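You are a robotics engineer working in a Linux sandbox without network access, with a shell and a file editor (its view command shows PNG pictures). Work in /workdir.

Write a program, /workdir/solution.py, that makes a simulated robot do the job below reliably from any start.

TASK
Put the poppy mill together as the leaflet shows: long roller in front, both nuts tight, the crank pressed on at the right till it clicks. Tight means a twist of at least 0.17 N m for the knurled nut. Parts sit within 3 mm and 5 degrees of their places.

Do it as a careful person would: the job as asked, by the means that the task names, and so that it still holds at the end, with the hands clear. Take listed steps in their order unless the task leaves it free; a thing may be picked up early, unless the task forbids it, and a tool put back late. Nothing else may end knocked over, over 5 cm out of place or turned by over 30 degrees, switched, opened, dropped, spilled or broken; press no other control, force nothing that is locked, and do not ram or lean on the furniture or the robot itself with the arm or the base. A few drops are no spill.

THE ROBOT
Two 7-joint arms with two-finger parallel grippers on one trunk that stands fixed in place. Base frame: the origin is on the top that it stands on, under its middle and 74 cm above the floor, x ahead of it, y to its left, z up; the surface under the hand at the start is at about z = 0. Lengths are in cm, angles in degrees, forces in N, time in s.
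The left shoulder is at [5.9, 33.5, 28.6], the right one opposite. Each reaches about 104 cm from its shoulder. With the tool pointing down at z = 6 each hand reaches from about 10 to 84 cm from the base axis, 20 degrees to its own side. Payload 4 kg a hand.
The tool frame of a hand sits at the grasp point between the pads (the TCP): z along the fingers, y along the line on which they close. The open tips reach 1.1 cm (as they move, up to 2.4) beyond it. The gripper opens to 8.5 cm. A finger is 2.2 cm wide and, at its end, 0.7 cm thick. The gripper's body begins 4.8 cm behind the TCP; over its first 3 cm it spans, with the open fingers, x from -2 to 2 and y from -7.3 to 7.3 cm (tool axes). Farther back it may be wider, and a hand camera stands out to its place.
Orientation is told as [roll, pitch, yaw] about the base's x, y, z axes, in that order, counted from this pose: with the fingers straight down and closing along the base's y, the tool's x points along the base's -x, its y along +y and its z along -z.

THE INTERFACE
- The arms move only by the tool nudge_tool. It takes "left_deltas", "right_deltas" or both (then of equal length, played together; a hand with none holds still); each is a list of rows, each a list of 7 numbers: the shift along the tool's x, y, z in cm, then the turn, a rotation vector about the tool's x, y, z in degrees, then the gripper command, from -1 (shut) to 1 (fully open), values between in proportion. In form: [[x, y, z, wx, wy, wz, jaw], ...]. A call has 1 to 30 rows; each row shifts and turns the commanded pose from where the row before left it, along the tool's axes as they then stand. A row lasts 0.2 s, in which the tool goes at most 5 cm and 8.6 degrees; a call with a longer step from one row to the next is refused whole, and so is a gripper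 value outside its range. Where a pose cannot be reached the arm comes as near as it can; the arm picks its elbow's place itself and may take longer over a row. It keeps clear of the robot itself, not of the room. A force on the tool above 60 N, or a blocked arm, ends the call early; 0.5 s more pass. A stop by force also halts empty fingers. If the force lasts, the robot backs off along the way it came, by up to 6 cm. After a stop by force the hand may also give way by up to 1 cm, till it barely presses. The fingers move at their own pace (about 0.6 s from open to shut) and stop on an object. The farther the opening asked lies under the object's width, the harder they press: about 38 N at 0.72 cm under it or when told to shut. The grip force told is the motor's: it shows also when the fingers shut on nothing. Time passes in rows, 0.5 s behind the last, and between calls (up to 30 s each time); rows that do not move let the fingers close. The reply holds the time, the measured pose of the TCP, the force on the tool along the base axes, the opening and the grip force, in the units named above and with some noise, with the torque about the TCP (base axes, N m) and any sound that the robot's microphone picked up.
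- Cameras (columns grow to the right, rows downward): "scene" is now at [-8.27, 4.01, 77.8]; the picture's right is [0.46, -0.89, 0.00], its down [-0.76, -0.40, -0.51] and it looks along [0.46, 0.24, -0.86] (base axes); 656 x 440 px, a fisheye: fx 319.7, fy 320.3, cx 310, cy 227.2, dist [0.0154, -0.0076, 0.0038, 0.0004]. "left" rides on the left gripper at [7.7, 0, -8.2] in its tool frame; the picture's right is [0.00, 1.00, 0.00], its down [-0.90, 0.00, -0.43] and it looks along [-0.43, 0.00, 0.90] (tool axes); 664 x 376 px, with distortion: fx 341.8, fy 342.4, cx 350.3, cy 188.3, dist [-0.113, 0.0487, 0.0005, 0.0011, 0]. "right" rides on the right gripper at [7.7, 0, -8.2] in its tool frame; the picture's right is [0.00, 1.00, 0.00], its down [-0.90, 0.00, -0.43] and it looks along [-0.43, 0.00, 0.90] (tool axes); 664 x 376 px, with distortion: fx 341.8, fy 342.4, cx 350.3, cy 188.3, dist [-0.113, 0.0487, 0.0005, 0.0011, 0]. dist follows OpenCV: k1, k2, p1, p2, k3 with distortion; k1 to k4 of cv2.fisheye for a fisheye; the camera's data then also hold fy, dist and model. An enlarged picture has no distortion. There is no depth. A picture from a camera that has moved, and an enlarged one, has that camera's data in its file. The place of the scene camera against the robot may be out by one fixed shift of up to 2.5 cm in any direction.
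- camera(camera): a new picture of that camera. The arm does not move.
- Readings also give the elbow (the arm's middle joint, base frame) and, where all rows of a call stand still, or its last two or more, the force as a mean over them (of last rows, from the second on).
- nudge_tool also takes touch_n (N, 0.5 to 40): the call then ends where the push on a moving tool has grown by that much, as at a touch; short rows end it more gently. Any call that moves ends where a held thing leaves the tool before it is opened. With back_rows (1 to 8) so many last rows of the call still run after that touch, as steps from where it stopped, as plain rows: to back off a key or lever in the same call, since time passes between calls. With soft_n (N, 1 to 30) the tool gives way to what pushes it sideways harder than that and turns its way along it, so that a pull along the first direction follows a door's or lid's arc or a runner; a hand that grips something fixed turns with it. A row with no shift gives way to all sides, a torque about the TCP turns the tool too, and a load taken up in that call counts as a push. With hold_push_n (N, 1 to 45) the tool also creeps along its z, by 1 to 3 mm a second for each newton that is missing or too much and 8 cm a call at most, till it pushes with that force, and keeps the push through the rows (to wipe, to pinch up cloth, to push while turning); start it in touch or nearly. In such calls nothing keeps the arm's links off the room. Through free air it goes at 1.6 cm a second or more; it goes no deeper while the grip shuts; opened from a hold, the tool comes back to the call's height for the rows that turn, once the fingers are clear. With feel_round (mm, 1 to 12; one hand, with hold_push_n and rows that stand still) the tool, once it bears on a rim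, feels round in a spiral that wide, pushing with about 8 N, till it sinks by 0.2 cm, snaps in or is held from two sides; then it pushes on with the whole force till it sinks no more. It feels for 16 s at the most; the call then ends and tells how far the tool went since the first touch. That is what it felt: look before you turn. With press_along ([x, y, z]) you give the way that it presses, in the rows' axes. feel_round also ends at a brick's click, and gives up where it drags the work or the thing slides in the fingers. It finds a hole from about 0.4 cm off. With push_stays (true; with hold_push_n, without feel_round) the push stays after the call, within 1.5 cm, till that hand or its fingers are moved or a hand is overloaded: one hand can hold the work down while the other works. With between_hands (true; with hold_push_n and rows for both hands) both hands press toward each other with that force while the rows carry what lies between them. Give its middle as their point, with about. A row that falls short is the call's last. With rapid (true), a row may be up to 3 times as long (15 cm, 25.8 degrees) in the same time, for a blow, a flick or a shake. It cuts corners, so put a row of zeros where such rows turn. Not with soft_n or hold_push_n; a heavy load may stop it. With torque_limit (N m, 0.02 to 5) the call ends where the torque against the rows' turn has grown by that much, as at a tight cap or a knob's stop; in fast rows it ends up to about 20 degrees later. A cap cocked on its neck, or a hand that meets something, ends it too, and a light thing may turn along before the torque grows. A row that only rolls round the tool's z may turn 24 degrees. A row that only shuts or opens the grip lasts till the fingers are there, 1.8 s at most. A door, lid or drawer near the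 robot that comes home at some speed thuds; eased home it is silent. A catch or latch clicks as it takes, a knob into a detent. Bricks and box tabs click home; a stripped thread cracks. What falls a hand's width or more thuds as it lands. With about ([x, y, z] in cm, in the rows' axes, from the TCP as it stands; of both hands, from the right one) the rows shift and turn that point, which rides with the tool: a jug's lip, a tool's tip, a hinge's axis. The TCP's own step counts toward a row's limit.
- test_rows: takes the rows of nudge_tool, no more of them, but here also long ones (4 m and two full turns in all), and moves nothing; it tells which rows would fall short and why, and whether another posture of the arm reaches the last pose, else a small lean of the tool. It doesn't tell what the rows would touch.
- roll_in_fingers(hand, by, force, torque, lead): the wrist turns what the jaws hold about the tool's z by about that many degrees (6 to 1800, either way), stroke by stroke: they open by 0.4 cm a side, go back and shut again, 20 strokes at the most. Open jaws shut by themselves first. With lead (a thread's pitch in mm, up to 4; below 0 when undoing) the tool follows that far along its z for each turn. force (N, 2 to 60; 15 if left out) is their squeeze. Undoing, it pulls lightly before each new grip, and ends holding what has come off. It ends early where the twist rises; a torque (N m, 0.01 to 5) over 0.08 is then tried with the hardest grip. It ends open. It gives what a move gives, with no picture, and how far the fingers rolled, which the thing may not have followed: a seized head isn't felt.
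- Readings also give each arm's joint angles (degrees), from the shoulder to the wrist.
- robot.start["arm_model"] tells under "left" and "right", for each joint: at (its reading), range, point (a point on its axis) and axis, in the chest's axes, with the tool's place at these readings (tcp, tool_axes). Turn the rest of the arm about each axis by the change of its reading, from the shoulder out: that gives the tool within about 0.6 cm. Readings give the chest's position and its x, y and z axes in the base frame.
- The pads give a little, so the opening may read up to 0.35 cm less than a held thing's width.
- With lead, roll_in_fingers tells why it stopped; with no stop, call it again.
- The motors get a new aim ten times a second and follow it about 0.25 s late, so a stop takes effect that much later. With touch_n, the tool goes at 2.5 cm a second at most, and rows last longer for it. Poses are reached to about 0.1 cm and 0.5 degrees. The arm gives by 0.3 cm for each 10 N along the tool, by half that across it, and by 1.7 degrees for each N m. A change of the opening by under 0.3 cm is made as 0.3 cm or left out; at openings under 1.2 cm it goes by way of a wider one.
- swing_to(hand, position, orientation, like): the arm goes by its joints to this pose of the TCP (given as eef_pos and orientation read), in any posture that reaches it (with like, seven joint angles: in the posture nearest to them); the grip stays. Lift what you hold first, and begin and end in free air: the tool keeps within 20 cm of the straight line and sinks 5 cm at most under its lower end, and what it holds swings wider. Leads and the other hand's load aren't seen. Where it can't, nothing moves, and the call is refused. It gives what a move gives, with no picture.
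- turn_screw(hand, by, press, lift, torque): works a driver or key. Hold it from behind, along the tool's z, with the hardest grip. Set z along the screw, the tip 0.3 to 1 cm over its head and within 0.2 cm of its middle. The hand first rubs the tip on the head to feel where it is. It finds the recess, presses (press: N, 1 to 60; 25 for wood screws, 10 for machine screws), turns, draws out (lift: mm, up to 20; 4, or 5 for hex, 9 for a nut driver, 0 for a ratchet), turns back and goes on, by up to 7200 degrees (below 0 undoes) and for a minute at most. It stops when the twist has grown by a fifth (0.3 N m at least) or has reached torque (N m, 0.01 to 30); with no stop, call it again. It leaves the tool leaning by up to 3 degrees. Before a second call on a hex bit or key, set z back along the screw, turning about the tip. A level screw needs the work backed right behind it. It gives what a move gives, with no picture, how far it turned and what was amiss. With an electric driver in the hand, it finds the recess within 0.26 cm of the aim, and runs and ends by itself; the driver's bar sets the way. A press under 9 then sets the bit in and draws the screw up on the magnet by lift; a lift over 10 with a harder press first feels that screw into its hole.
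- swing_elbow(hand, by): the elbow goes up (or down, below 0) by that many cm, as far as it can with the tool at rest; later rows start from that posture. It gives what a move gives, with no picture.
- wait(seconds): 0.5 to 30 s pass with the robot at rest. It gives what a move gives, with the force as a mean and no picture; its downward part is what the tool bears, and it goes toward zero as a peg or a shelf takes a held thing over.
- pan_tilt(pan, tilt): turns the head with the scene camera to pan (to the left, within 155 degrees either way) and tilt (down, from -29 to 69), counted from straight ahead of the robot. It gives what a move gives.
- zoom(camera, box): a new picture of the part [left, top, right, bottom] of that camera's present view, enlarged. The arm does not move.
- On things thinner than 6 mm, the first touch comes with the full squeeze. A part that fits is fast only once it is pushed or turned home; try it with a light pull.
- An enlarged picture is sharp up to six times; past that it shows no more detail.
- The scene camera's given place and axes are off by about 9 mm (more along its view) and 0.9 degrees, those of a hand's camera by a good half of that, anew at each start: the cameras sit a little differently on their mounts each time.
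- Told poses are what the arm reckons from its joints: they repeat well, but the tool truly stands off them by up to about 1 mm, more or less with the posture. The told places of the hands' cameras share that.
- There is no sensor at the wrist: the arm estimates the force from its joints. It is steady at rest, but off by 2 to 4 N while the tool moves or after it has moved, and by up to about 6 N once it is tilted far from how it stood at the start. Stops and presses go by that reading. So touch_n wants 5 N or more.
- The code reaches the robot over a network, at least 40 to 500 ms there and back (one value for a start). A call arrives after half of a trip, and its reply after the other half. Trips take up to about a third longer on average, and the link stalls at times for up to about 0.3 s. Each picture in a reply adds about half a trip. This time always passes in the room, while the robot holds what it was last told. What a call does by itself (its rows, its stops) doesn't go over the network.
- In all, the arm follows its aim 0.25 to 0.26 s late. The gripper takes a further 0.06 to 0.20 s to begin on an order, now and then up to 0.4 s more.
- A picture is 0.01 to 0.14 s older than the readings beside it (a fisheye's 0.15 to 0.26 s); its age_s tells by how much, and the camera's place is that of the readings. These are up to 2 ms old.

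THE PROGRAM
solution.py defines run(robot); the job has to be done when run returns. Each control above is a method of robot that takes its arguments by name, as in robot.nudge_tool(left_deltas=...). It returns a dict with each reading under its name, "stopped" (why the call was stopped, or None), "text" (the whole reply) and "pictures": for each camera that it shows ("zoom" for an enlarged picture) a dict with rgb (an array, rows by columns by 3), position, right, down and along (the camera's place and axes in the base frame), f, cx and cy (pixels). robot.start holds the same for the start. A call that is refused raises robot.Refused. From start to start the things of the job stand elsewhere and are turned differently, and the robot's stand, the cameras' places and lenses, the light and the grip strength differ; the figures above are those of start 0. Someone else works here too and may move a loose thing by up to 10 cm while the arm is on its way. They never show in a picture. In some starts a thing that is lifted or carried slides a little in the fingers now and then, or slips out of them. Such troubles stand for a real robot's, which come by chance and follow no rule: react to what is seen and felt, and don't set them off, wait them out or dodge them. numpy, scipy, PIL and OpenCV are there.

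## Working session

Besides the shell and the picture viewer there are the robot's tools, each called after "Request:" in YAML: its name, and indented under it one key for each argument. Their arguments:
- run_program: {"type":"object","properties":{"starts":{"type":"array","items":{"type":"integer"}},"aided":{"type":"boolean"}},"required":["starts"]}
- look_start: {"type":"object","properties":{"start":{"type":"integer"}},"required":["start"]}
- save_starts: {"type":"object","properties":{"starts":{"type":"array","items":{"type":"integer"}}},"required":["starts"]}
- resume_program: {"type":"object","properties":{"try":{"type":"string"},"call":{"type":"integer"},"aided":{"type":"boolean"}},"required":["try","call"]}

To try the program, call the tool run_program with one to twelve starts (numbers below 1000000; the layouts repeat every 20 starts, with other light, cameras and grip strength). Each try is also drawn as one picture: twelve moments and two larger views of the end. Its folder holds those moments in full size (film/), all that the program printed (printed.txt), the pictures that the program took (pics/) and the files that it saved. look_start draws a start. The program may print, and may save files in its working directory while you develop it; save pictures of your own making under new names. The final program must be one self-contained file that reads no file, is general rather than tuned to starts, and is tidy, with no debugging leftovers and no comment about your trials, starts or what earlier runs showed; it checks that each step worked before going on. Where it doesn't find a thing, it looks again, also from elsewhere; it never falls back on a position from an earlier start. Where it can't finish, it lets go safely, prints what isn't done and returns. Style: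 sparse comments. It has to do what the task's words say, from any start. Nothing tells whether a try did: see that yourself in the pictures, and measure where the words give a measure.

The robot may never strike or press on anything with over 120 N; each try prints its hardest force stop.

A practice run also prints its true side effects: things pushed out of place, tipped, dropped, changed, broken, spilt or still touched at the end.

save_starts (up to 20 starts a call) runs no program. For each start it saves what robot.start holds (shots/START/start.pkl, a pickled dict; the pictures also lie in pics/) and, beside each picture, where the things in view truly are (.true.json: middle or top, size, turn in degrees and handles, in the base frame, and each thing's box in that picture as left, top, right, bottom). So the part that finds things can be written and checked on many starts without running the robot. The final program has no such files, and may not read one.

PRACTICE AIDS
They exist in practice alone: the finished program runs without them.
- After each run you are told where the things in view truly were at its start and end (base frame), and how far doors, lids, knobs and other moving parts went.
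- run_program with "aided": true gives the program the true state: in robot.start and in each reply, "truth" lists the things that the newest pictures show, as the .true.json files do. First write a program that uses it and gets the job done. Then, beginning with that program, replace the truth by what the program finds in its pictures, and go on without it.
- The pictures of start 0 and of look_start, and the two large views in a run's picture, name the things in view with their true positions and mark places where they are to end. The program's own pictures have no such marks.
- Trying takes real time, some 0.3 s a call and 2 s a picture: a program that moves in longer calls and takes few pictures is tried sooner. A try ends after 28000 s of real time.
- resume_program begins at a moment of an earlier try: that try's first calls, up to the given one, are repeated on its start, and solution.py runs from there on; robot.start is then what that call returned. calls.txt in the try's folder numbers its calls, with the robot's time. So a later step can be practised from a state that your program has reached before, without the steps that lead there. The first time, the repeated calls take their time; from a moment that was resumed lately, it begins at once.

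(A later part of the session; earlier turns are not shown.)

```bash
cd /workdir; cat src/a_geom.py src/b_parts.py
```

```text
"""Puts the poppy mill together. Lengths are in cm, angles in degrees, poses are 4 x 4 matrices."""
import collections
import contextlib
import functools
import itertools
import re

import cv2
import numpy as np
from scipy.spatial import ConvexHull, cKDTree
from scipy.spatial.transform import Rotation


# ---------------------------------------------------------------- poses

def pose(shift=(0, 0, 0), turn=(0, 0, 0)):
    T = np.eye(4)
    T[:3, :3] = cv2.Rodrigues(np.radians(np.asarray(turn, float)))[0]
    T[:3, 3] = shift
    return T


def at(x=0.0, y=0.0, z=0.0):
    return pose((x, y, z))


def rot_x(angle):
    return pose(turn=(angle, 0, 0))


def rot_y(angle):
    return pose(turn=(0, angle, 0))


def rot_z(angle):
    return pose(turn=(0, 0, angle))


def inv(T):
    out = np.eye(4)
    out[:3, :3] = T[:3, :3].T
    out[:3, 3] = -T[:3, :3].T @ T[:3, 3]
    return out


def apply(T, points):
    return np.asarray(points, float) @ T[:3, :3].T + T[:3, 3]


def shifted(T, by):
    out = T.copy()
    out[:3, 3] += by
    return out


def turn_of(T):
    return Rotation.from_matrix(T[:3, :3]).as_rotvec(degrees=True)


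def apart(A, B):
    return np.linalg.norm(A[:3, 3] - B[:3, 3]), np.linalg.norm(turn_of(inv(A) @ B))


def unit(v):
    return v / np.maximum(np.linalg.norm(v, axis=-1, keepdims=True), 1e-9)


# ---------------------------------------------------------------- meshes

def rect(x0, x1, y0, y1, z):
    return [(x0, y0, z), (x1, y0, z), (x1, y1, z), (x0, y1, z)]


def loft(rings, colour, place=np.eye(4)):
    return apply(place, np.array(rings, float)), colour


def box(xs, ys, zs, colour):
    return loft([rect(*sorted(xs), *sorted(ys), z) for z in sorted(zs)], colour)


def trunk(profile, colour):
    return loft([rect(-x, x, -y, y, z) for x, y, z in profile], colour)


def lathe(profile, colour, place=np.eye(4), n=24):
    a = np.arange(n) * 2 * np.pi / n
    grow = 2 / (1 + np.cos(np.pi / n))
    return loft([np.c_[grow * r * np.cos(a), grow * r * np.sin(a), np.full(n, z)] for r, z in profile], colour, place)


def prism(outline, ys, colour):
    """An outline in x and z, counterclockwise, drawn out along y."""
    return loft([[(x, y, z) for x, z in outline] for y in sorted(ys, reverse=True)], colour)


class Shape:
    def __init__(self, solids):
        verts, faces, colours, base = [], [], [], 0
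        for rings, colour in solids:
            k, n = rings.shape[:2]
            ids = base + np.arange(k * n).reshape(k, n)
            new = [ids[0, ::-1], ids[-1]]
            new += [np.array([ids[i, j], ids[i, (j + 1) % n], ids[i + 1, (j + 1) % n], ids[i + 1, j]])
                    for i in range(k - 1) for j in range(n)]
            verts.append(rings.reshape(-1, 3))
            faces += new
            colours += [colour] * len(new)
            base += k * n
        self.verts = V = np.vstack(verts)
        self.colours = np.array(colours)
        self.tris = np.array([(f[0], f[i], f[i + 1]) for f in faces for i in range(1, len(f) - 1)])
        self.owner = np.repeat(np.arange(len(faces)), [len(f) - 2 for f in faces])
        span = np.cross(V[self.tris[:, 1]] - V[self.tris[:, 0]], V[self.tris[:, 2]] - V[self.tris[:, 0]])
        total = np.zeros((len(faces), 3))
        np.add.at(total, self.owner, span)
        self.normals = unit(total)
        self.offsets = np.sum(self.normals * V[[f[0] for f in faces]], 1)
        self.areas = np.sum(span * self.normals[self.owner], 1) / 2
        sides = {(f[i - 1], f[i]): k for k, f in enumerate(faces) for i in range(len(f))}
        self.edges = np.array([(a, b, k, sides[b, a]) for (a, b), k in sides.items() if a < b])
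        self.sharp = np.sum(self.normals[self.edges[:, 2]] * self.normals[self.edges[:, 3]], 1) < 0.8
        self.middle = (V.min(0) + V.max(0)) / 2
        self.radius = np.linalg.norm(V - self.middle, axis=1).max()
        self.skins = {}

    def outline(self, eye, step):
        """Evenly spread spots on the edges that face the eye: vertex, vertex, share."""
        front = self.normals @ eye > self.offsets
        a, b, left, right = self.edges.T
        seen = (front[left] != front[right]) | (self.sharp & front[left])
        a, b = a[seen], b[seen]
        length = np.linalg.norm(self.verts[b] - self.verts[a], axis=1)
        ends = np.cumsum(length)
        spots = np.arange(step / 2, ends[-1], step)
        k = np.searchsorted(ends, spots)
        return a[k], b[k], 1 - (ends[k] - spots) / length[k]

    def hides(self, eye, points, slack=0.06):
        out = np.zeros(len(points), bool)
        rays = points - eye
        reach = np.linalg.norm(rays, axis=1)
        near = np.linalg.norm(np.cross(rays, self.middle - eye), axis=1) < self.radius * reach
        front = (self.normals @ eye > self.offsets)[self.owner]
        if not near.any() or not front.any():
            return out
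        rays = (rays[near] * (1 - slack / reach[near])[:, None]).astype(np.float32)
        a, b, c = (self.verts[self.tris[front, i]] - eye for i in range(3))
        sign = np.sign(self.areas[front])
        face = self.owner[front]
        hit = rays @ self.normals[face].T.astype(np.float32) < self.offsets[face] - self.normals[face] @ eye
        for p, q in ((a, b), (b, c), (c, a)):
            hit &= rays @ (np.cross(p, q) * sign[:, None]).T.astype(np.float32) < 0
        out[near] = hit @ sign > 0.5
        return out

    def skin(self, step):
        """Points spread over the surface, and the face of each."""
        if step not in self.skins:
            ends = np.cumsum(np.abs(self.areas))
            k = np.searchsorted(ends, np.arange(step ** 2 / 2, ends[-1], step ** 2))
            k = k[self.areas[k] > 0]
            w = np.arange(len(k))[:, None] * [0.7548777, 0.5698403] % 1
            w = np.where(w.sum(1, keepdims=True) > 1, 1 - w, w)
            a, b, c = (self.verts[self.tris[k, i]] for i in range(3))
            self.skins[step] = a + (b - a) * w[:, :1] + (c - a) * w[:, 1:], self.owner[k]
        return self.skins[step]

    def corners(self):
        return self.verts[ConvexHull(self.verts).vertices]

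    def cloud(self):
        step = max(0.5, self.radius / 20)
        ends = self.verts[self.edges[self.sharp, :2]]
        rims = [np.linspace(a, b, int(np.linalg.norm(b - a) / (0.6 * step)) + 1, endpoint=False) for a, b in ends]
        return np.vstack([self.skin(step)[0], self.verts] + rims)


# ---------------------------------------------------------------- the mill and its parts
# The body's frame lies on the table under its middle: x to its back, y to its left.

FLOOR, WALL_TOP, SLOT_X, AXLE_Z, STUD_Y, STUD_TOP, LEDGE_Z = 1.2, 12.17, 1.86, 9.57, 5.7, 14.05, 11.55
KEEPER_LEG, KEEPER_TOP, HOPPER_TOP, COVER_LIP, AXLE_END, CRANK_SEAT = 2.04, 3.2, 8.45, 0.79, 9.0, 7.35
KEEPER_Z, NUT_Z, SCUTTLE_X, PITCH, TIGHT = 10.2, 13.4, -0.38, 0.1, 0.27
ALONG_Y = rot_x(-90)
Z = np.array([0.0, 0.0, 1.0])


def slotted_wall(half, foot, top, slot_x, slot_z, ys):
    outline = [(-half, foot), (half, foot), (half, top)]
    for x in (slot_x, -slot_x):
        outline += [(x + 0.65, top), (x + 0.45, top - 0.2), (x + 0.45, slot_z),
                    (x - 0.45, slot_z), (x - 0.45, top - 0.2), (x - 0.65, top)]
    return prism(outline + [(-half, top)], ys, "wood")


def body_solids():
    solids = [box((-6.8, 6.8), (-7, 7), (0, FLOOR), "wood"), box((5.6, 6.8), (-4, 4), (FLOOR, 6.5), "wood")]
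    for y in (1, -1):
        solids += [slotted_wall(6.8, FLOOR, WALL_TOP, SLOT_X, AXLE_Z - 0.4, (4 * y, 7 * y)),
                   lathe([(0.3, WALL_TOP), (0.3, STUD_TOP - 0.1), (0.2, STUD_TOP)], "steel", at(y=STUD_Y * y), 12),
                   box((-1.15, 1.15), (7 * y, 9.16 * y), (0, 0.27), "steel")]
        for x in (1, -1):
            solids += [box((4.46 * x, 6.8 * x), (2.84 * y, 4 * y), (10.38, LEDGE_Z), "steel"),
                       box((6.16 * x, 6.8 * x), (2.84 * y, 4 * y), (LEDGE_Z, 12.42), "steel")]
    return solids


def roller_solids(end):
    return [lathe([(1.65, -3.9), (1.8, -3.75), (1.8, 3.75), (1.65, 3.9)], "stone", ALONG_Y, 36),
            lathe([(0.4, 3.9), (0.4, 6.1), (0.3, 6.2)], "steel", ALONG_Y, 12),
            lathe([(0.3, -end), (0.4, 0.1 - end), (0.4, -3.9)], "steel", ALONG_Y, 12)]


def keeper_solids():
    legs = [prism([(x - 0.27, 0), (x + 0.27, 0), (x + 0.39, 0.16), (x + 0.39, KEEPER_LEG), (x - 0.39, KEEPER_LEG),
                   (x - 0.39, 0.16)], (-1.19, 1.19), "black") for x in (SLOT_X, -SLOT_X)]
    return legs + [box((-3.38, 3.38), (-1.19, 1.19), (KEEPER_LEG, KEEPER_TOP), "black"),
                   lathe([(0.35, KEEPER_LEG - 0.001), (0.35, KEEPER_TOP + 0.001)], "black", n=16)]


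def tip_reach(opening):
    return np.sqrt(5.715 ** 2 - (opening / 2 - 0.59) ** 2) - 3.19


def pinches(spot, across, width, depths, cost=0.0):
    """Grips that close along one line, from all round it: tool pose in the part's frame, width, cost."""
    across = np.array(across, float)
    first = np.cross(across, [1, 0, 0] if abs(across[2]) > 0.9 else [0, 0, 1])
    out = []
    for sign, angle, (rank, depth) in itertools.product((1, -1), range(0, 360, 15), enumerate(depths)):
        z = apply(pose(turn=across * angle), unit(first))
        G = np.eye(4)
        G[:3, :3] = np.c_[np.cross(sign * across, z), sign * across, z]
        G[:3, 3] = spot + z * (depth - tip_reach(width))
        out.append((G, width, cost + 0.6 * rank))
    return out


def round_pinches(spot, width, depths, step, cost=0.0):
    return [grip for a in np.radians(np.arange(0, 180, step))
            for grip in pinches(spot, (np.cos(a), np.sin(a), 0), width, depths, cost)]


Grips = collections.namedtuple("Grips", "poses widths costs family")


class Kind:
    """turns: how many turns about z look alike. lies: the ways it can lie on the table, the usual ones first.
    shaky: lies that only a fall leads to. tipped: slants at which it may be let go, to drop into its usual lie."""

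    def __init__(self, solids, colour, turns=1, lies=(np.eye(4),), usual=1, shaky=(), tipped=(), grips=(), perch=None):
        self.shape, self.colour, self.turns, self.usual, self.pinches = Shape(solids), colour, turns, usual, grips
        self.lies, self.tipped = [self.set_down(T) for T in lies], [self.set_down(T) for T in tipped]
        self.alike = [rot_z(360 * k / turns) for k in range(turns)]
        self.on_table = self.lies[:usual] + self.tipped + self.lies[usual:]
        self.lies += [self.set_down(T) for T in shaky]
        if perch:
            self.lies = [at(z=perch)] + self.lies
            self.alike = [rot_y(angle) @ T for angle in range(0, 360, 15) for T in self.alike]

    def set_down(self, T):
        return shifted(T, -apply(T, self.shape.middle) * [1, 1, 0] - Z * apply(T, self.shape.verts)[:, 2].min())

    def is_tipped(self, T):
        return any(np.allclose(T[2], slant[2]) for slant in self.tipped)

    def grips(self):
        """The pinches that leave room for the hand: poses, widths, costs, and a number shared by those that are alike."""
        roomy = [(G, width, cost) for G, width, cost in self.pinches
                 if box_gap(apply(inv(G), self.shape.cloud), hand_boxes(min(width + 0.5, 8.5))) > 0.05]
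        poses, widths, costs = (np.array(column) for column in zip(*roomy))
        marks = np.sin((np.array(self.alike)[:, None] @ poses).reshape(-1, len(poses), 16) @ np.sqrt(np.arange(2, 18))).sum(0)
        return Grips(poses, widths, costs, np.unique(marks.round(6), return_inverse=True)[1])

    def slants(self):
        """Tilts about its middle, some 30 degrees apart, for a part that has fallen on something."""
        heights = np.linspace(1, -1, 150)
        turns, ups = 2.39996 * np.arange(150), []
        for up in np.c_[np.sqrt(1 - heights ** 2)[:, None] * np.c_[np.cos(turns), np.sin(turns)], heights]:
            if all(other @ S[:3, :3] @ up < 0.87 for other in ups for S in self.alike):
                ups.append(up)
        return [pose(turn=Rotation.align_vectors(Z, up)[0].as_rotvec(degrees=True)) @ at(*-self.shape.middle) for up in ups]


UP, OVER, SIDE, END = np.eye(4), rot_x(180), rot_x(90), rot_y(90)
ROLLER_GRIPS = ([(ALONG_Y @ G, width, cost) for G, width, cost in round_pinches((0, 0, 0), 3.6, (0.9, 0.6), 15)]
                + pinches((0, 0, 0), (0, 1, 0), 7.8, (-0.58,), 2))
KINDS = {
    "body": Kind(body_solids(), "wood"),
    "leaflet": Kind([prism([(-9.65, 0), (-9.3, 0), (4.2, 26.35), (3.85, 26.5)], (-21, 21), "paper"),
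                     box((-9.2, 9.65), (-21, 21), (0, 0.3), "paper")], "paper"),
    "rest": Kind([box((-6.2, 6.2), (-5.6, 5.6), (0, 0.45), "wood")]
                 + [slotted_wall(6.2, 0.45, 3.15, 3.6, 2.38, (4.2 * y, 5.6 * y)) for y in (1, -1)], "wood", 2),
    "scuttle": Kind(
        [trunk([(5.94, 3.78, 0), (5.94, 3.78, 4.9), (5.52, 3.41, 4.9), (5.52, 3.41, 0.42)], "walnut"),
         lathe([(0.56, 0), (0.56, 0.76), (0.95, 1.14), (0.95, 2.08), (0.77, 2.21)], "brass",
               at(-5.94, 0, 2.77) @ rot_y(-90), 16)],
        "walnut", 1, (UP, SIDE, rot_x(-90), OVER, END),
        grips=pinches((-5.77, 0, 4.4), (1, 0, 0), 0.45, (0.45,)) + pinches((0, 0, 3.2), (0, 1, 0), 7.7, (0.9,), 0.5)
        + pinches((5.77, 0, 3.7), (1, 0, 0), 0.45, (0.8,), 1)
        + [g for y in (1, -1) for g in pinches((-0.5, 3.62 * y, 3.7), (0, 1, 0), 0.45, (0.8,), 1)
           + pinches((0, 3.5 * y, 2.45), (0, 0, 1), 4.9, (1.2,), 1)]),
    "long roller": Kind(roller_solids(AXLE_END), "stone", 1, grips=ROLLER_GRIPS, perch=2.78),
    "short roller": Kind(roller_solids(6.2), "stone", 2, grips=ROLLER_GRIPS, perch=2.78),
    "keeper": Kind(keeper_solids(), "black", 2, (UP, rot_y(59.5), SIDE, OVER), shaky=(END,),
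                   grips=pinches((0, 0, 2.7), (0, 1, 0), 2.4, (0.5, 0.3))
                   + pinches((0, 0, 2.7), (1, 0, 0), 6.8, (0.5, 0.3), 1.5) + pinches((0, 0, 0.8), (1, 0, 0), 4.5, (0.5,), 1.5)
                   + [g for x in (1, -1) for z in (1.1, 2.4) for g in pinches((SLOT_X * x, 0, z), (0, 1, 0), 2.4, (0.6,), 1.5)]),
    "nut": Kind([lathe([(0.33, 0.6), (0.33, 0), (0.8, 0), (0.8, 0.505), (1.255, 0.505), (1.255, 1.6), (0.33, 1.6), (0.33, 0.61)],
                       "brass")],
                "brass", 24, (UP, SIDE, OVER), shaky=(rot_x(48),),
                grips=round_pinches((0, 0, 1), 2.45, (0.7, 0.45), 15)
                + [g for z in (0.6, 1.25) for g in round_pinches((0, 0, z), 2.45, (0.45,), 15, 1)]),
    "crank": Kind(
        [lathe([(0.42, 1.5), (0.42, 0), (1.08, 0), (1.08, 2.05), (0.93, 2.19)], "red"),
         box((0.89, 7.56), (-0.76, 0.76), (0.02, 0.54), "red"),
         lathe([(0.58, 0.54), (0.99, 1.51), (0.99, 5.53), (0.68, 5.79)], "wood", at(6.69))],
        "red", 1, (rot_x(89), rot_x(-89), UP), 3,
        grips=pinches((0, 0, 1.8), (1, 0, 0), 2.2, (0.85, 0.6)) + pinches((0, 0, 1.3), (1, 0, 0), 2.2, (0.6,))
        + pinches((0, 0, 1.3), (0, 1, 0), 2.2, (0.9, 0.6)) + pinches((0, 0, 1.8), (0, 1, 0), 2.2, (0.85,), 0.3)
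        + pinches((3.5, 0, 0.28), (0, 0, 1), 0.52, (0.6, 0.3), 1)),
    "hopper": Kind(
        [trunk([(5.94, 3.88, 0), (5.94, 3.88, 0.38)], "steel"),
         trunk([(1.56, 3.88, 0.38), (5.59, 3.88, 7.28), (5.59, 3.88, HOPPER_TOP), (5.29, 3.58, HOPPER_TOP),
                (5.29, 3.58, 7.25), (1.27, 3.56, 0.4)], "steel")],
        "steel", 2, (UP, rot_y(92.5), SIDE, OVER),
        grips=pinches((0, 0, 7.2), (0, 1, 0), 7.8, (1.1,))
        + [g for y in (1, -1) for g in pinches((0, 3.73 * y, 7.2), (0, 1, 0), 0.3, (0.9,), 1)]
        + [g for x, z in ((0, 1.8), (3, 6.5), (-3, 6.5)) for g in pinches((x, 0, z), (0, 1, 0), 7.8, (1.1,), 1)]
        + [g for x in (1, -1) for y in (1, -1) for g in pinches((4.6 * x, 2.5 * y, 0.19), (0, 0, 1), 0.38, (0.8,), 1.5)]),
    "cover": Kind(
        [trunk([(5.15, 3.45, 0), (5.15, 3.45, COVER_LIP)], "wood"), trunk([(5.8, 4.1, COVER_LIP), (5.8, 4.1, 1.23)], "wood"),
         lathe([(0.81, 1.23), (1.09, 1.94), (1.09, 3.15), (0.8, 3.47)], "wood")],
        "wood", 2, (UP, rot_x(146), rot_y(156)), shaky=(OVER,), tipped=(rot_x(35), rot_y(28)),
        grips=round_pinches((0, 0, 2.55), 2.2, (1.0, 0.7), 15) + pinches((0, 0, 0.3), (0, 1, 0), 6.9, (0.35,), 2)
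        + [g for x, y in ((0, 2.8), (0, -2.8), (4.4, 0), (-4.4, 0)) for g in pinches((x, y, 0.61), (0, 0, 1), 1.23, (0.7,), 2)]),
}
AXLE_STUB = Shape([lathe([(0.3, -AXLE_END), (0.4, 0.1 - AXLE_END), (0.4, -6.6)], "steel", ALONG_Y, 12)])
PARTS = {name: KINDS[name.rstrip(" 12")] for name in (
    "body", "leaflet", "scuttle", "crank", "long roller", "short roller", "rest", "cover", "hopper", "nut 1", "nut 2",
    "keeper 1", "keeper 2")}


# ---------------------------------------------------------------- the robot's shape

UPPER_ARM, FOREARM, WRIST = 42.08, 31.43, 30.95
POST = [lathe([(4.7, 0), (4.7, 4.6)], "black"), box((-3.5, 3.5), (-3.5, 3.5), (4.6, 9), "black"),
        box((-9, 7.6), (-2.9, 2.9), (9, 10.9), "black"),
        loft([rect(-2.8, 1.2, -2, 2, 10.9), rect(-12, -8, -2, 2, 45)], "black")]
UPPER_ARM_SHAPE = Shape([lathe([(7, 0), (6.5, UPPER_ARM + 5)], "paper", n=12)])
FOREARM_SHAPE = Shape([lathe([(6, 0), (5, FOREARM + 4)], "paper", n=12)])


def column(x, y):
    return [lathe([(5.2, 0), (5.2, 20), (6.5, 24), (6.5, 35)], "paper", at(x, y)),
            box((x - 7.5, x), (y - 3.8, y + 3.8), (0, 14), "paper")]


def pad_shapes(opening):
    """The pads, and a sleeve over the part of them that the knuckles may hide."""
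    tip, y = tip_reach(opening), opening / 2
    outline = [(-1.1, tip - 3.74), (1.1, tip - 3.74), (1.1, tip - 0.44), (0.97, tip - 0.13), (0.66, tip),
               (-0.66, tip), (-0.97, tip - 0.13), (-1.1, tip - 0.44)]
    pads = [prism(outline, (s * (y + a), s * (y + b)), "black") for s in (1, -1) for a, b in ((0, 0.153), (0.153, 0.667))]
    sleeves = [box((-1.3, 1.05), (s * (y - 0.1), s * (y + 0.8)), (tip - 4, tip - 2.5), "black") for s in (1, -1)]
    return Shape(pads), Shape(sleeves)


def hand_boxes(opening):
    """Rows of x, y and z limits in the tool's frame, for the half with y above 0; the finger comes first."""
    tip, y = tip_reach(opening), opening / 2
    return np.array([
        (-0.8, 0.8, y, y + 0.7, tip - 0.3, tip), (-1.1, 1.1, y, y + 0.7, tip - 3.75, tip - 0.25),
        (-0.75, 0.75, y + 0.7, y + 1.35, tip - 3.4, tip - 0.6), (-1.4, 1.4, y + 0.2, y + 1.5, tip - 5.2, tip - 3.3),
        (-1.4, 1.4, y + 1.5, y + 3.2, tip - 5.4, tip - 3.8), (-2, 2, 0.3, max(y + 3.2, 5.3), -6, tip - 5.2),
        (-2, 2, 0, 7.3, -8.5, -4.8), (-3.8, 3.8, 0, 3.8, -22, -8.5), (-6.1, -3.7, 0, 1.9, -11.6, -7.4),
        (3.7, 9.8, 0, 1.5, -12.5, -7.6), (3.7, 8.2, 0, 4.7, -16.6, -13.4), (-4.5, 4.5, 0, 4.5, -34, -22)])


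@functools.lru_cache(64)
def hand_shape(opening, boxes=None):
    return Shape([box(b[0:2], s * b[2:4], b[4:6], "black") for b in hand_boxes(opening)[:boxes] for s in (1, -1)])
```

```bash
cd /workdir; cat src/c_vision.py src/d_arm.py
```

```text
# ---------------------------------------------------------------- pictures

# Brightness, redness and blueness against the table's, as logarithms: least and most.
COLOURS = {
    "table": ((-0.9, 0.6), (-0.12, 0.14), (-0.08, 0.07)),
    "wood": ((-0.9, 0.7), (0.42, 0.78), (-0.5, -0.17)),
    "walnut": ((-1.9, 0.1), (0.37, 0.85), (-0.43, -0.03)),
    "brass": ((-1.2, 0.6), (0.15, 0.88), (-1.6, -0.42)),
    "black": ((-1.8, -0.05), (0.11, 0.47), (-0.12, 0.1)),
    "red": ((-1.3, 0.3), (0.8, 1.7), (-0.18, 0.05)),
    "stone": ((-0.7, 0.7), (0.27, 0.54), (-0.2, 0.03)),
    "paper": ((-0.3, 1.0), (0.23, 0.5), (-0.2, 0.03)),
    "steel": ((-1.5, 0.9), (0.0, 0.55), (-0.24, 0.05)),
    "glare": ((0.55, 2.0), (0.15, 0.6), (-1.3, 0.03)),
}
SHINY = ("brass", "steel")
ON_TABLE = (1, 1, 0.05, 0.01, 0.01, 8)
Match = collections.namedtuple("Match", "score share spots")


class Guess:
    """A pose, and by how much it may be off along and about its parent's axes."""

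    def __init__(self, T, spread):
        self.T, self.prior, self.spread = T.copy(), T.copy(), np.array(spread, float)

    def offset(self):
        return np.r_[self.T[:3, 3] - self.prior[:3, 3], turn_of(self.T @ inv(self.prior))]

    def move(self, step):
        self.T = pose(self.T[:3, 3] + step[:3], step[3:]) @ at(*-self.T[:3, 3]) @ self.T


class Camera:
    def __init__(self, name, spread):
        self.name, self.fix, self.table = name, Guess(np.eye(4), spread), None


def told_pose(picture):
    T = at(*picture["position"])
    T[:3, :3] = Rotation.from_matrix(np.array([picture[k] for k in ("right", "down", "along")]).T).as_matrix()
    return T


def lookup(image, uv):
    uv = np.ascontiguousarray(uv, np.float32)
    return cv2.remap(image, uv, None, cv2.INTER_LINEAR, borderMode=cv2.BORDER_REPLICATE).astype(np.float32)


class View:
    def __init__(self, picture, camera, tool=None):
        self.rgb, self.camera, self.tool, self.told = picture["rgb"], camera, tool, told_pose(picture)
        self.f, self.centre = picture["f"], np.array([picture["cx"], picture["cy"]])
        self.values, self.maps = (self.rgb.astype(np.uint16) + 12) * 200, {}
        sparse = np.log(self.values[::5, ::5]).reshape(-1, 3)
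        green = (sparse[:, 1] > sparse[:, 0] + 0.14) & (sparse[:, 2] > sparse[:, 0] + 0.05)
        if green.mean() > 0.2 or camera.table is None:
            camera.table = np.median(sparse[green] if green.any() else sparse, axis=0)
        self.table = camera.table

    @property
    def T(self):
        return self.told @ self.camera.fix.T

    def pixels(self, q):
        return q[..., :2] / np.maximum(q[..., 2:], 0.1) * self.f + self.centre

    def project(self, points):
        return self.pixels(apply(inv(self.T), points))

    def holds(self, uv):
        return np.all((uv > 4) & (uv < np.array(self.rgb.shape[1::-1]) - 5), axis=-1)

    def smooth(self, sigma):
        if ("smooth", sigma) not in self.maps:
            self.maps["smooth", sigma] = cv2.GaussianBlur(self.values, (0, 0), sigma)
        return self.maps["smooth", sigma]

    def noise(self):
        rows = self.smooth(0.75)[::3].astype(np.float32)
        return np.median(np.linalg.norm(rows[:, 2::3] - rows[:, :-2:3], axis=2)) / 2.2

    def logs(self):
        return (np.log(plane) - level for plane, level in zip(cv2.split(self.smooth(1.2)), self.table))

    def chance(self, colour):
        """How well each pixel goes with a colour, from 0 to 255."""
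        if colour not in self.maps:
            r, g, b = self.logs()
            off = sum((np.maximum(np.maximum(low - t, t - high), 0) / soft) ** 2
                      for t, (low, high), soft in zip(((r + g + b) / 3, r - g, b - g), COLOURS[colour], (0.2, 0.05, 0.04)))
            self.maps[colour] = (255.5 * np.exp(-off / 2)).astype(np.uint8)
            if colour in SHINY:
                self.maps[colour] = np.maximum(self.maps[colour], self.chance("glare") // 5 * 4)
        return self.maps[colour]

    def grain(self, sigma):
        """Cosine and sine of twice the edges' normal, spread out by sigma pixels."""
        if "grain" not in self.maps:
            xx = yy = xy = 0
            for plane in self.logs():
                x, y = (cv2.Sobel(plane, cv2.CV_32F, *d, scale=1 / 8) for d in ((1, 0), (0, 1)))
                xx, yy, xy = xx + x * x, yy + y * y, xy + x * y
            self.maps["grain"] = np.dstack([xx - yy, 2 * xy]) / (xx + yy + 0.03 ** 2)[..., None]
        spread = cv2.GaussianBlur(self.maps["grain"], (0, 0), sigma)
        spread /= np.maximum(np.hypot(spread[..., 0], spread[..., 1]), min(1, 1.5 / sigma))[..., None]
        return spread

    def sees(self, points, others):
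        eye = self.T[:3, 3]
        seen = self.holds(self.project(points))
        for shape, T in others:
            if seen.any():
                seen[seen] = ~shape.hides(apply(inv(T), eye), apply(inv(T), points[seen]))
        return seen

    def edge_spots(self, shape, T, others, step):
        """Spots on the part's edges that are in sight and the edges' ways there, in its own frame."""
        a, b, share = shape.outline(apply(inv(T), self.T[:3, 3]), step)
        span = shape.verts[b] - shape.verts[a]
        spots = shape.verts[a] + span * share[:, None]
        seen = self.sees(apply(T, spots), [(shape, T)] + others)
        return spots[seen], unit(span[seen])

    def skin_spots(self, shape, T, others, step):
        spots, faces = shape.skin(step)
        seen = self.sees(apply(T, spots), [(shape, T)] + others)
        rays = unit(apply(inv(T), self.T[:3, 3]) - spots[seen])
        weight = np.maximum(np.sum(rays * shape.normals[faces[seen]], 1), 1e-3)
        return spots[seen], shape.colours[faces[seen]], weight

    def normals(self, M, spots, ways):
        q = apply(M, spots)
        uv = self.pixels(q)
        along = unit(self.pixels(apply(M, spots + 0.01 * ways)) - uv)
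        return q, uv, along[:, ::-1] * [1, -1]

    def edges_near(self, uv, normal, sigma):
        """How far along each normal the picture's edges lie, and how strong they are."""
        step = max(0.5, sigma / 4)
        offsets = np.arange(-np.ceil(3 * sigma / step) - 2, np.ceil(3 * sigma / step) + 3) * step
        blur = max(0.75, round(sigma / 2.5) / 2)
        lines = uv[:, None] + offsets[:, None] * normal[:, None]
        along = normal[:, None, ::-1] * [2, -2]
        profile = sum(lookup(self.smooth(blur), lines + k * along) for k in (-1, 0, 1))
        profile /= profile.mean(1, keepdims=True)
        slope = np.linalg.norm(profile[:, 2:] - profile[:, :-2], axis=2) / (2 * step) * max(1, blur)
        left, mid, right = slope[:, :-2], slope[:, 1:-1], slope[:, 2:]
        peak = (mid > left) & (mid >= right)
        where = offsets[2:-2] + step * peak * 0.5 * (left - right) / np.minimum(left - 2 * mid + right, -1e-9)
        return where, peak * mid


def adjust(terms, free, widths):
    """Moves the free guesses till the models' edges lie on the pictures'.
    A term is a view, a shape, its guess, whether the hand holds it, and what may hide it."""
    slot = {id(guess): np.arange(6 * k, 6 * k + 6) for k, guess in enumerate(free)}
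    firm = np.concatenate([guess.spread ** -2.0 for guess in free])
    for width in widths:
        spots = [view.edge_spots(shape, (view.tool if held else np.eye(4)) @ guess.T, others, shape.radius / 25)
                 for view, shape, guess, held, others in terms]
        for _ in range(3):
            H, g = np.diag(firm), -firm * np.concatenate([guess.offset() for guess in free])
            for (view, _, guess, held, _), (P, ways) in zip(terms, spots):
                if len(P) < 8:
                    continue
                parent = inv(view.T) @ (view.tool if held else np.eye(4))
                q, uv, normal = view.normals(parent @ guess.T, P, ways)
                sigma = max(1.2, width * view.f / np.median(q[:, 2]))
                where, slope = view.edges_near(uv, normal, sigma)
                pull = slope ** 2.5 / (slope ** 2 + 0.05 ** 2) * np.exp(-0.5 * (where / sigma) ** 2)
                total = pull.sum(1)
                miss = (pull * where).sum(1) / (total + 1e-9)
                weight = total / (total + 0.1) / (2 * sigma) ** 2
                G = np.c_[normal, -np.sum(normal * q[:, :2], 1) / q[:, 2]] * view.f / q[:, 2:]
                Gp = G @ parent[:3, :3]
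                blocks = [(guess, np.c_[Gp, np.radians(np.cross(P @ guess.T[:3, :3].T, Gp))]),
                          (view.camera.fix, -np.c_[G, np.radians(np.cross(q, G))])]
                blocks = [(slot[id(owner)], J) for owner, J in blocks if id(owner) in slot]
                k, J = np.concatenate([b[0] for b in blocks]), np.hstack([b[1] for b in blocks])
                H[np.ix_(k, k)] += J.T @ (J * weight[:, None])
                g[k] += J.T @ (weight * miss)
            step = 1.4 * np.linalg.solve(H, g)
            for guess in free:
                guess.move(step[slot[id(guess)]])


def match(view, shape, T, others):
    """How well the picture shows the shape there, from 0 to 1, and how much of it is in sight."""
    P, ways = view.edge_spots(shape, T, others, shape.radius / 25)
    spots, colours, weight = view.skin_spots(shape, T, others, shape.radius / 12)
    if len(P) < 12 or len(spots) < 6:
        return Match(0.0, 0.0, 0)
    q, uv, normal = view.normals(inv(view.T) @ T, P, ways)
    sigma = max(1.2, 0.006 * shape.radius * view.f / np.median(q[:, 2]))
    where, slope = view.edges_near(uv, normal, sigma)
    faint = np.hypot(0.015, 2 * view.noise / lookup(view.smooth(3), uv[:, None]).mean(2))
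    rarity = np.sum(normal @ np.linalg.inv(normal.T @ normal / len(P) + 0.03 * np.eye(2)) * normal, 1)
    edges = np.average(np.max(slope ** 2 / (slope ** 2 + faint ** 2) * np.exp(-0.5 * (where / sigma) ** 2), 1), weights=rarity)
    uv = view.project(apply(T, spots))[None]
    tint = sum(np.sum((weight * lookup(view.chance(c), uv)[0])[colours == c]) for c in set(colours)) / weight.sum() / 255
    whole = len(shape.outline(apply(inv(T), view.T[:3, 3]), shape.radius / 25)[0])
    bare = max(len(view.edge_spots(shape, T, [], shape.radius / 25)[0]), 0.4 * whole)
    return Match(float(edges * tint), len(P) / bare, len(P))


def cover_mask(view, others):
    mask = np.zeros(view.rgb.shape[:2], np.uint8)
    for shape, T in others:
        q = apply(inv(view.T) @ T, shape.verts)
        for tri in view.pixels(q)[shape.tris[(q[shape.tris, 2] > 1).all(1)]]:
            cv2.fillConvexPoly(mask, np.round(tri).astype(np.int32), 1)
    return cv2.dilate(mask, np.ones((5, 5), np.uint8)) > 0


def search(view, kind, lies, area, others, most=7, turn=10):
    """Likely poses of a part that lies on the table; area tells for points whether it may be there."""
    shape, C = kind.shape, view.T
    step = np.clip(shape.radius / 10, 0.35, 1.5)
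    grid = np.stack(np.meshgrid(np.arange(-10, 100, step), np.arange(-75, 75, step), [0.0]), -1).reshape(-1, 3)
    grid = grid[area(grid)]
    middle = grid + [0, 0, apply(lies[0], shape.middle)[2]]
    uv = view.project(middle)
    inside = view.holds(uv)
    if not inside.any():
        return []
    grid, uv = grid[inside], uv[inside].astype(int)
    distance = np.median(apply(inv(C), middle[inside])[:, 2])
    scale, free = view.f / distance, ~cover_mask(view, others)
    tints = {c: view.chance(c) * free for c in set(shape.colours)}
    if "steel" in tints:
        tints["steel"] = np.minimum(tints["steel"], 255 - view.chance("table"))
    side = int(shape.radius * scale) | 1
    grid = grid[cv2.blur(tints[kind.colour], (side, side))[uv[:, 1], uv[:, 0]] > 18]
    grain = view.grain(0.6 * step * scale)
    grain[~free] = 0
    for tint in tints.values():
        tint[~free] = 75
    tiles = np.floor(grid[:, :2] / (distance / 4)) @ [1, 1000]
    found = []
    for tile in np.unique(tiles):
        spots = grid[tiles == tile]
        centre = spots[np.argmin(np.linalg.norm(spots - spots.mean(0), axis=1))]
        moves = ((spots - centre) @ C[:3, :3])[:, None].astype(np.float32)
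        for lie in lies:
            turns = kind.turns if abs(lie[2, 2]) > 0.99 else 1
            for yaw in np.arange(0, 360 / turns, turn if turns < 10 else 360):
                T = at(*centre) @ rot_z(yaw) @ lie
                P, ways = view.edge_spots(shape, T, [], shape.radius / 6)
                S, colours, weight = view.skin_spots(shape, T, [], shape.radius / 6)
                if len(P) < 8 or len(S) < 4:
                    continue
                q, _, normal = view.normals(inv(C) @ T, P, ways)
                double = np.c_[normal[:, 0] ** 2 - normal[:, 1] ** 2, 2 * normal[:, 0] * normal[:, 1]]
                score = lookup(grain, view.pixels(q + moves)).reshape(len(spots), -1) @ double.ravel() / len(P)
                for c in set(colours):
                    mine = colours == c
                    q = apply(inv(C) @ T, S[mine])
                    score += 0.6 / 255 * lookup(tints[c], view.pixels(q + moves)) @ weight[mine] / weight.sum()
                for _ in range(2):
                    k = np.argmax(score)
                    found.append((score[k], shifted(T, spots[k] - centre)))
                    score[np.linalg.norm(spots - spots[k], axis=1) < shape.radius] = -1
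    best = []
    for score, T in sorted(found, key=lambda f: -f[0])[:200]:
        if len(best) < most and all(d > 3 * step or a > 25 for d, a in (apart(T, other) for other in best)):
            best.append(T)
    return best


def settle(looks, shape, T, spread, wide=1.0):
    """Fits a shape to some views, each with what hides things in it: weight of evidence, score, share seen, pose."""
    guess = Guess(T, spread)
    widths = np.clip(shape.radius / 10, 0.35, 1.5) * np.array([0.9 * wide, 0.5 * wide, 0.3, 0.15])
    adjust([(view, shape, guess, False, others) for view, others in looks], [guess], widths)
    score, share, spots = np.array([match(view, shape, guess.T, others) for view, others in looks]).T
    return (score - 0.33) @ spots, score @ share / (share.sum() + 1e-9), share.mean(), guess.T


def find(view, kind, lies, area, others, spread=ON_TABLE):
    """The best match of a part on the table: score, pose."""
    fits = [settle([(view, others)], kind.shape, T, spread) for T in search(view, kind, lies, area, others)]
    return max([(score * min(1, share / 0.6), T) for _, score, share, T in fits], key=lambda f: f[0], default=(0.0, None))


def mosaic(raw, zooms, f=800.0, size=(1640, 1180), centre=(820, 640)):
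    """One picture without distortion from the fisheye's and its enlarged parts."""
    lens = np.array([[raw["f"], 0, raw["cx"]], [0, raw["fy"], raw["cy"]], [0, 0, 1]])
    flat = np.array([[f, 0, centre[0]], [0, f, centre[1]], [0, 0, 1]])
    rgb = cv2.fisheye.undistortImage(raw["rgb"], lens, np.array(raw["dist"]), Knew=flat, new_size=size)
    for zoom in zooms:
        k = f / zoom["f"]
        warp = np.array([[k, 0, centre[0] - k * zoom["cx"]], [0, k, centre[1] - k * zoom["cy"]]])
        cv2.warpAffine(zoom["rgb"], warp, size, rgb, cv2.INTER_LINEAR, cv2.BORDER_TRANSPARENT)
    return {**raw, "rgb": rgb, "f": f, "cx": centre[0], "cy": centre[1]}


# ---------------------------------------------------------------- the arms

DOWN = rot_y(180)
SHUT = 0.0


class Trouble(Exception):
    """A step didn't go as it should."""


def dot(a, b):
    return np.sum(a * b, -1)


def angle_about(axis, a, b):
    return np.degrees(np.arctan2(dot(np.cross(a, b), axis), dot(a, b)))


def tilt_of(T):
    return np.degrees(np.arccos(np.clip(-T[..., 2, 2], -1, 1)))


def pointing(start, end):
    return pose(start, Rotation.align_vectors(end - start, Z)[0].as_rotvec(degrees=True))


def line(A, B, step=2.0, turn=6.0):
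    """Poses on the straight way from A to B, without A."""
    distance, angle = apart(A, B)
    n = int(max(distance / step, angle / turn)) + 1
    shift, spin = (B[:3, 3] - A[:3, 3]) / n, turn_of(inv(A) @ B) / n
    return [shifted(A @ pose(turn=spin * k), shift * k) for k in range(1, n + 1)]


class Arm:
    def __init__(self, robot, side):
        self.robot, self.side = robot, side
        joints = robot.start["arm_model"][side]["point"]
        self.shoulder = np.array([joints[0][0], joints[0][1], joints[1][2]]) + robot.start["chest position"]
        self.outward = np.sign(self.shoulder[1])
        self.read(robot.start)
        self.asked, self.held, self.hold, self.way_out = self.opening, None, None, []
        self.parked, self.slipped, self.failed = False, False, []
        self.camera = Camera(side, [0.5] * 3 + [0.5] * 3)
        self.lens = robot.start["pictures"][side]
        self.mount = inv(self.T) @ told_pose(self.lens)

    def read(self, reply):
        value = {key: np.array(reply[f"{self.side}_{key}"], float)
                 for key in ("eef_pos", "orientation", "opening", "elbow", "joint angles")}
        self.T = at(*value["eef_pos"])
        self.T[:3, :3] = Rotation.from_euler("xyz", value["orientation"], degrees=True).as_matrix() @ DOWN[:3, :3]
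        self.opening, self.elbow, self.joints = float(value["opening"]), value["elbow"], value["joint angles"]
        return reply

    def links(self, wrist, tool):
        """With the elbow up: its place, the wrist's axis, and how far the joints are from their limits."""
        span = wrist - self.shoulder
        reach, out = np.linalg.norm(span, axis=-1), unit(span)
        across = unit(np.cross(Z, out))
        foot = ((UPPER_ARM ** 2 - FOREARM ** 2 + reach ** 2) / (2 * reach))[..., None]
        elbow = self.shoulder + out * foot + np.cross(out, across) * np.sqrt(np.maximum(UPPER_ARM ** 2 - foot ** 2, 0))
        fore = unit(wrist - elbow)
        hinge = unit(np.cross(fore, tool))
        bend = np.degrees(np.arccos(np.clip(dot(fore, tool), -1, 1)))
        lean = np.degrees(np.arcsin(np.clip(dot(elbow - self.shoulder, np.cross(across, Z)) / UPPER_ARM, -1, 1)))
        play = [3 * (reach - 25.5), 4 * (72.5 - reach), 3 * (lean - 5), 114 - bend, bend - 8, 150 - np.abs(angle_about(fore, across, hinge))]
        return elbow, hinge, np.min(play, axis=0)

    def posture(self, T):
        """Elbow, wrist, the hand's roll and the play left to the joints' limits, for one pose or many."""
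        tool = T[..., :3, 2]
        wrist = T[..., :3, 3] - WRIST * tool
        elbow, hinge, play = self.links(wrist, tool)
        roll = angle_about(tool, hinge, T[..., :3, 1]) % 360
        return elbow, wrist, roll, np.minimum(play, 160 - np.abs(roll - 180))

    def settings(self, T):
        """The wrist's bearing, distance and height from the shoulder, the tool's direction, the hand's roll."""
        _, wrist, roll, _ = self.posture(T)
        x, y, _ = wrist - self.shoulder
        return np.r_[np.arctan2(y, x), np.hypot(x, y), wrist[2], T[:3, 2], roll]

    def pose_for(self, settings):
        s = np.asarray(settings, float)
        wrist = np.stack([self.shoulder[0] + s[..., 1] * np.cos(s[..., 0]),
                          self.shoulder[1] + s[..., 1] * np.sin(s[..., 0]), s[..., 2]], -1)
        tool, roll = unit(s[..., 3:6]), np.radians(s[..., 6:])
        hinge = self.links(wrist, tool)[1]
        y = hinge * np.cos(roll) + np.cross(tool, hinge) * np.sin(roll)
        T = np.zeros(s.shape[:-1] + (4, 4))
        T[..., :3, :] = np.stack([np.cross(y, tool), y, tool, wrist + WRIST * tool], -1)
        T[..., 3, 3] = 1
        return T

    def sweep(self, A, B, step=3.5, turn=7.5):
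        """Poses from A to B round the shoulder, so that the last joint keeps off its stop."""
        a, b = self.settings(A), self.settings(B)
        fine = self.pose_for(np.linspace(a, b, 100))
        moved = np.linalg.norm(np.diff(fine[:, :3, 3], axis=0), axis=1)
        turned = np.degrees(np.arccos(np.clip((np.sum(fine[:-1, :3, :3] * fine[1:, :3, :3], (1, 2)) - 1) / 2, -1, 1)))
        effort = np.r_[0, np.cumsum(np.maximum(moved / step, turned / turn) + 1e-9)]
        marks = np.linspace(0, effort[-1], int(effort[-1]) + 2)[1:]
        return list(self.pose_for(a + np.interp(marks, effort, np.linspace(0, 1, 100))[:, None] * (b - a)))

    def solids(self):
        wrist = self.T[:3, 3] - WRIST * self.T[:3, 2]
        return [(UPPER_ARM_SHAPE, pointing(self.shoulder, self.elbow)), (FOREARM_SHAPE, pointing(self.elbow, wrist)),
                (hand_shape(round(self.opening, 1)), self.T)]

    def rows(self, path):
        jaw = float(np.clip(self.asked / 4.26 - 1, -1, 1))
        steps = [inv(A) @ B for A, B in zip([self.T] + path, path)]
        return [[*map(float, D[:3, 3]), *map(float, turn_of(D)), jaw] for D in steps]

    def can_follow(self, path):
        keep = np.unique(np.linspace(-1, len(path) - 1, 30).astype(int)[1:].clip(0))
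        try:
            reply = self.robot.test_rows(**{f"{self.side}_deltas": self.rows([path[k] for k in keep])})
        except self.robot.Refused:
            return False
        return not any("fall short" in key for key in reply)

    def nudge(self, path, **options):
        self.parked = False
        reply = self.read(self.robot.nudge_tool(**{f"{self.side}_deltas": self.rows(path)}, **options))
        stopped = reply["stopped"] or ""
        if self.held and ("left the tool" in stopped or self.opening < 0.03):
            self.slipped = True
            raise Trouble(f"the {self.held} slipped out of the fingers")
        if "blocked" in stopped:
            self.failed += [path[-1]] * 2
            raise Trouble(f"the {self.side} arm met something")
        return reply

    def follow(self, path):
        for part in np.array_split(np.arange(len(path)), len(path) // 30 + 1):
            goal, reply = path[part[-1]], self.nudge([path[k] for k in part])
            if not reply["stopped"] and 0.7 < apart(self.T, goal)[0] < 3:
                reply = self.nudge(line(self.T, goal))
            distance, angle = apart(self.T, goal)
            if reply["stopped"] or distance > 1 or angle > 4:
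                raise Trouble(f"the {self.side} arm was held up: {reply['stopped'] or 'out of reach'}")

    def straighten(self):
        """With the hand high up and pointing down, brings the arm to the posture that the plans reckon with."""
        bearing, *_, roll = self.settings(self.T)
        like = np.array([-self.outward * np.degrees(bearing), 10, 0, 72, 0, 98, self.outward * (roll - 180)])
        if np.abs(like - self.joints).max() > 35:
            orientation = Rotation.from_matrix((self.T @ inv(DOWN))[:3, :3]).as_euler("xyz", degrees=True)
            self.read(self.robot.swing_to(hand=self.side, position=self.T[:3, 3].tolist(),
                                          orientation=orientation.tolist(), like=like.tolist()))

    def unwind(self):
        """Turns the last joint back from its stop."""
        back = self.outward * (np.clip(self.joints[6], -70, 70) - self.joints[6])
        if abs(back) > 20:
            self.follow([self.T @ rot_z(turn) for turn in np.linspace(0, back, int(abs(back) / 20) + 2)[1:]])

    def raise_elbow(self):
        """Swings the elbow as high as it goes; tells whether it had strayed from there."""
        before = self.elbow
        with contextlib.suppress(self.robot.Refused):
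            self.read(self.robot.swing_elbow(hand=self.side, by=20.0))
        return np.linalg.norm(self.elbow - before) > 1

    def go(self, T, step=2.0):
        self.follow(line(self.T, T, step))

    def feel(self, T, force, step=0.4):
        """Goes toward T till it touches something; tells how far short of T it stopped."""
        distance = apart(self.T, T)[0]
        way = unit(T[:3, 3] - self.T[:3, 3])
        self.nudge(line(self.T, T, max(step, distance / 29)), touch_n=force)
        return float(way @ (T[:3, 3] - self.T[:3, 3]))

    def press(self, way, forces):
        """Presses ever harder till something clicks, then eases off; tells whether it did."""
        def push(force, rows):
            return self.nudge([self.T] * rows, hold_push_n=force, press_along=(way @ self.T[:3, :3]).tolist())

        clicked = any(sound in ("snap", "click") for force in forces for sound in re.findall(r"\w+", push(force, 12).get("heard", "")))
        push(6, 8)
        return clicked

    def roll(self, by, torque):
        """Screws on what is between the fingers; tells whether the twist reached the torque."""
        reply = self.read(self.robot.roll_in_fingers(hand=self.side, by=float(by), torque=torque, lead=10 * PITCH))
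        self.asked = self.opening
        self.unwind()
        return "torque asked" in (reply["stopped"] or "")

    def set_jaws(self, opening):
        self.asked = opening
        self.nudge([self.T])

    def picture(self, points=None):
        """An enlarged picture that takes in the points, or else all that the hand's camera sees."""
        lens = self.lens
        size = np.array(lens["rgb"].shape[1::-1])
        low, high = np.zeros(2), size
        if points is not None:
            q = apply(inv(self.T @ self.mount @ self.camera.fix.T), points)
            rays = np.c_[np.clip(q[:, :2] / np.maximum(q[:, 2:], 1), -1.2, 1.2), np.ones(len(q))]
            matrix = np.array([[lens["f"], 0, lens["cx"]], [0, lens["fy"], lens["cy"]], [0, 0, 1]])
            uv = cv2.projectPoints(rays, np.zeros(3), np.zeros(3), matrix, np.array(lens["dist"], float))[0][:, 0]
            uv = np.clip(uv, 0, size)
            half = size * np.clip(np.max(np.ptp(uv, axis=0) / size), 0.25, 1) / 2
            middle = np.clip((uv.min(0) + uv.max(0)) / 2, half, size - half)
            low, high = middle - half, middle + half
        shot = self.robot.zoom(camera=self.side, box=[int(round(v)) for v in (*low, *high)])["pictures"]["zoom"]
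        self.T = told_pose(shot) @ inv(self.mount)
        return View(shot, self.camera, self.T)


# ---------------------------------------------------------------- keeping clear

FAR = 3.0


def box_gap(points, boxes):
    q = np.c_[points[:, 0], np.abs(points[:, 1]), points[:, 2]]
    low, high = boxes[:, ::2], boxes[:, 1::2]
    q = q[np.all((q > low.min(0) - FAR) & (q < high.max(0) + FAR), axis=1)][:, None].astype(np.float32)
    if not len(q):
        return FAR
    out = np.maximum(np.maximum(low.astype(np.float32) - q, q - high.astype(np.float32)), 0)
    return min(FAR, float(np.sqrt(np.min(np.einsum("ijk,ijk->ij", out, out)))))


class Room:
    """Things, and planes such as the table and the wall, that an arm has to keep clear of."""

    def __init__(self, things, planes):
        self.points = np.vstack([apply(T, shape.cloud) for shape, T in things] + [[0, 0, -99]])
        self.tree, self.planes = cKDTree(self.points), np.array(planes, float).reshape(-1, 4)

    def plane_gap(self, points):
        return np.min(points @ self.planes[:, :3].T + self.planes[:, 3], initial=99)

    def gap(self, points, radius=0.0):
        points = np.reshape(points, (-1, 3))
        near = self.tree.query(points, distance_upper_bound=FAR + radius)[0].min()
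        return min(FAR, near - radius, self.plane_gap(points) - radius)

    def hand_gap(self, T, opening):
        corners = apply(T, hand_shape(round(opening, 1)).corners)
        return min(self.plane_gap(corners), box_gap(apply(inv(T), self.points), hand_boxes(opening)))

    def arm_gap(self, arm, T):
        elbow, wrist, _, _ = arm.posture(T)
        joints = np.vstack([np.linspace(elbow, wrist, 7), wrist + 6 * T[:3, 2]])
        return self.gap(joints, 6.0)

    def whole_gap(self, arm, T):
        gaps = [self.hand_gap(T, max(arm.opening, arm.asked)), self.arm_gap(arm, T)]
        if arm.held:
            gaps.append(self.gap(apply(T @ arm.hold, PARTS[arm.held].shape.cloud[::3])))
        return min(gaps)


def detours(arm, A, B):
    """Ways from A to B as lists of legs, the plain ones first."""
    yield [arm.sweep(A, B)]
    ends = []
    for back, height in itertools.product((0, 8), range(12, 50, 6)):
        a, b = (shifted(T, Z * max(0, height - T[2, 3])) for T in (A @ at(z=-back), B @ at(z=-back)))
        ends.append((a, b))
        yield [line(A, a, 3), arm.sweep(a, b), line(b, B, 3)]
    random = np.random.default_rng(1)
    for _ in range(300):
        a, b = (ends[random.integers(len(ends))][k] if random.random() < 0.7 else T for k, T in enumerate((A, B)))
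        mean = (arm.settings(a) + arm.settings(b)) / 2
        via = arm.pose_for([mean[0] + random.normal(0, 0.4), random.uniform(32, 58), random.uniform(42, 72),
                            *random.normal(-Z, 0.2), np.clip(mean[6] + random.normal(0, 40), 40, 320)])
        yield [line(A, a, 3), arm.sweep(a, via), arm.sweep(via, b), line(b, B, 3)]


def routes(arm, goal, room):
    ends = [(T, 0.6 * room.whole_gap(arm, T) - 0.05, min(0, arm.posture(T)[3] - 1)) for T in (arm.T, goal)]
    for legs in detours(arm, arm.T, goal):
        legs = [leg for leg, A in zip(legs, [arm.T] + [leg[-1] for leg in legs]) if max(apart(A, leg[-1])) > 0.01]
        path = sum(legs, [])
        if path and arm.posture(np.array(path))[3].min() < min(play for _, _, play in ends):
            continue
        needs = [min([2.2] + [gap + 0.15 * np.linalg.norm(T[:2, 3] - E[:2, 3]) + 0.02 * abs(T[2, 3] - E[2, 3])
                              for E, gap, _ in ends]) for T in path]
        order = sorted(range(len(path)), key=lambda k: k * 0.618 % 1)
        if all(room.whole_gap(arm, path[k]) >= needs[k] for k in order):
            yield legs


def route(arm, goal, room):
    options = itertools.islice(routes(arm, goal, room), 8)
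    return next((legs for legs in options if not legs or arm.can_follow(sum(legs, []))), None)
```

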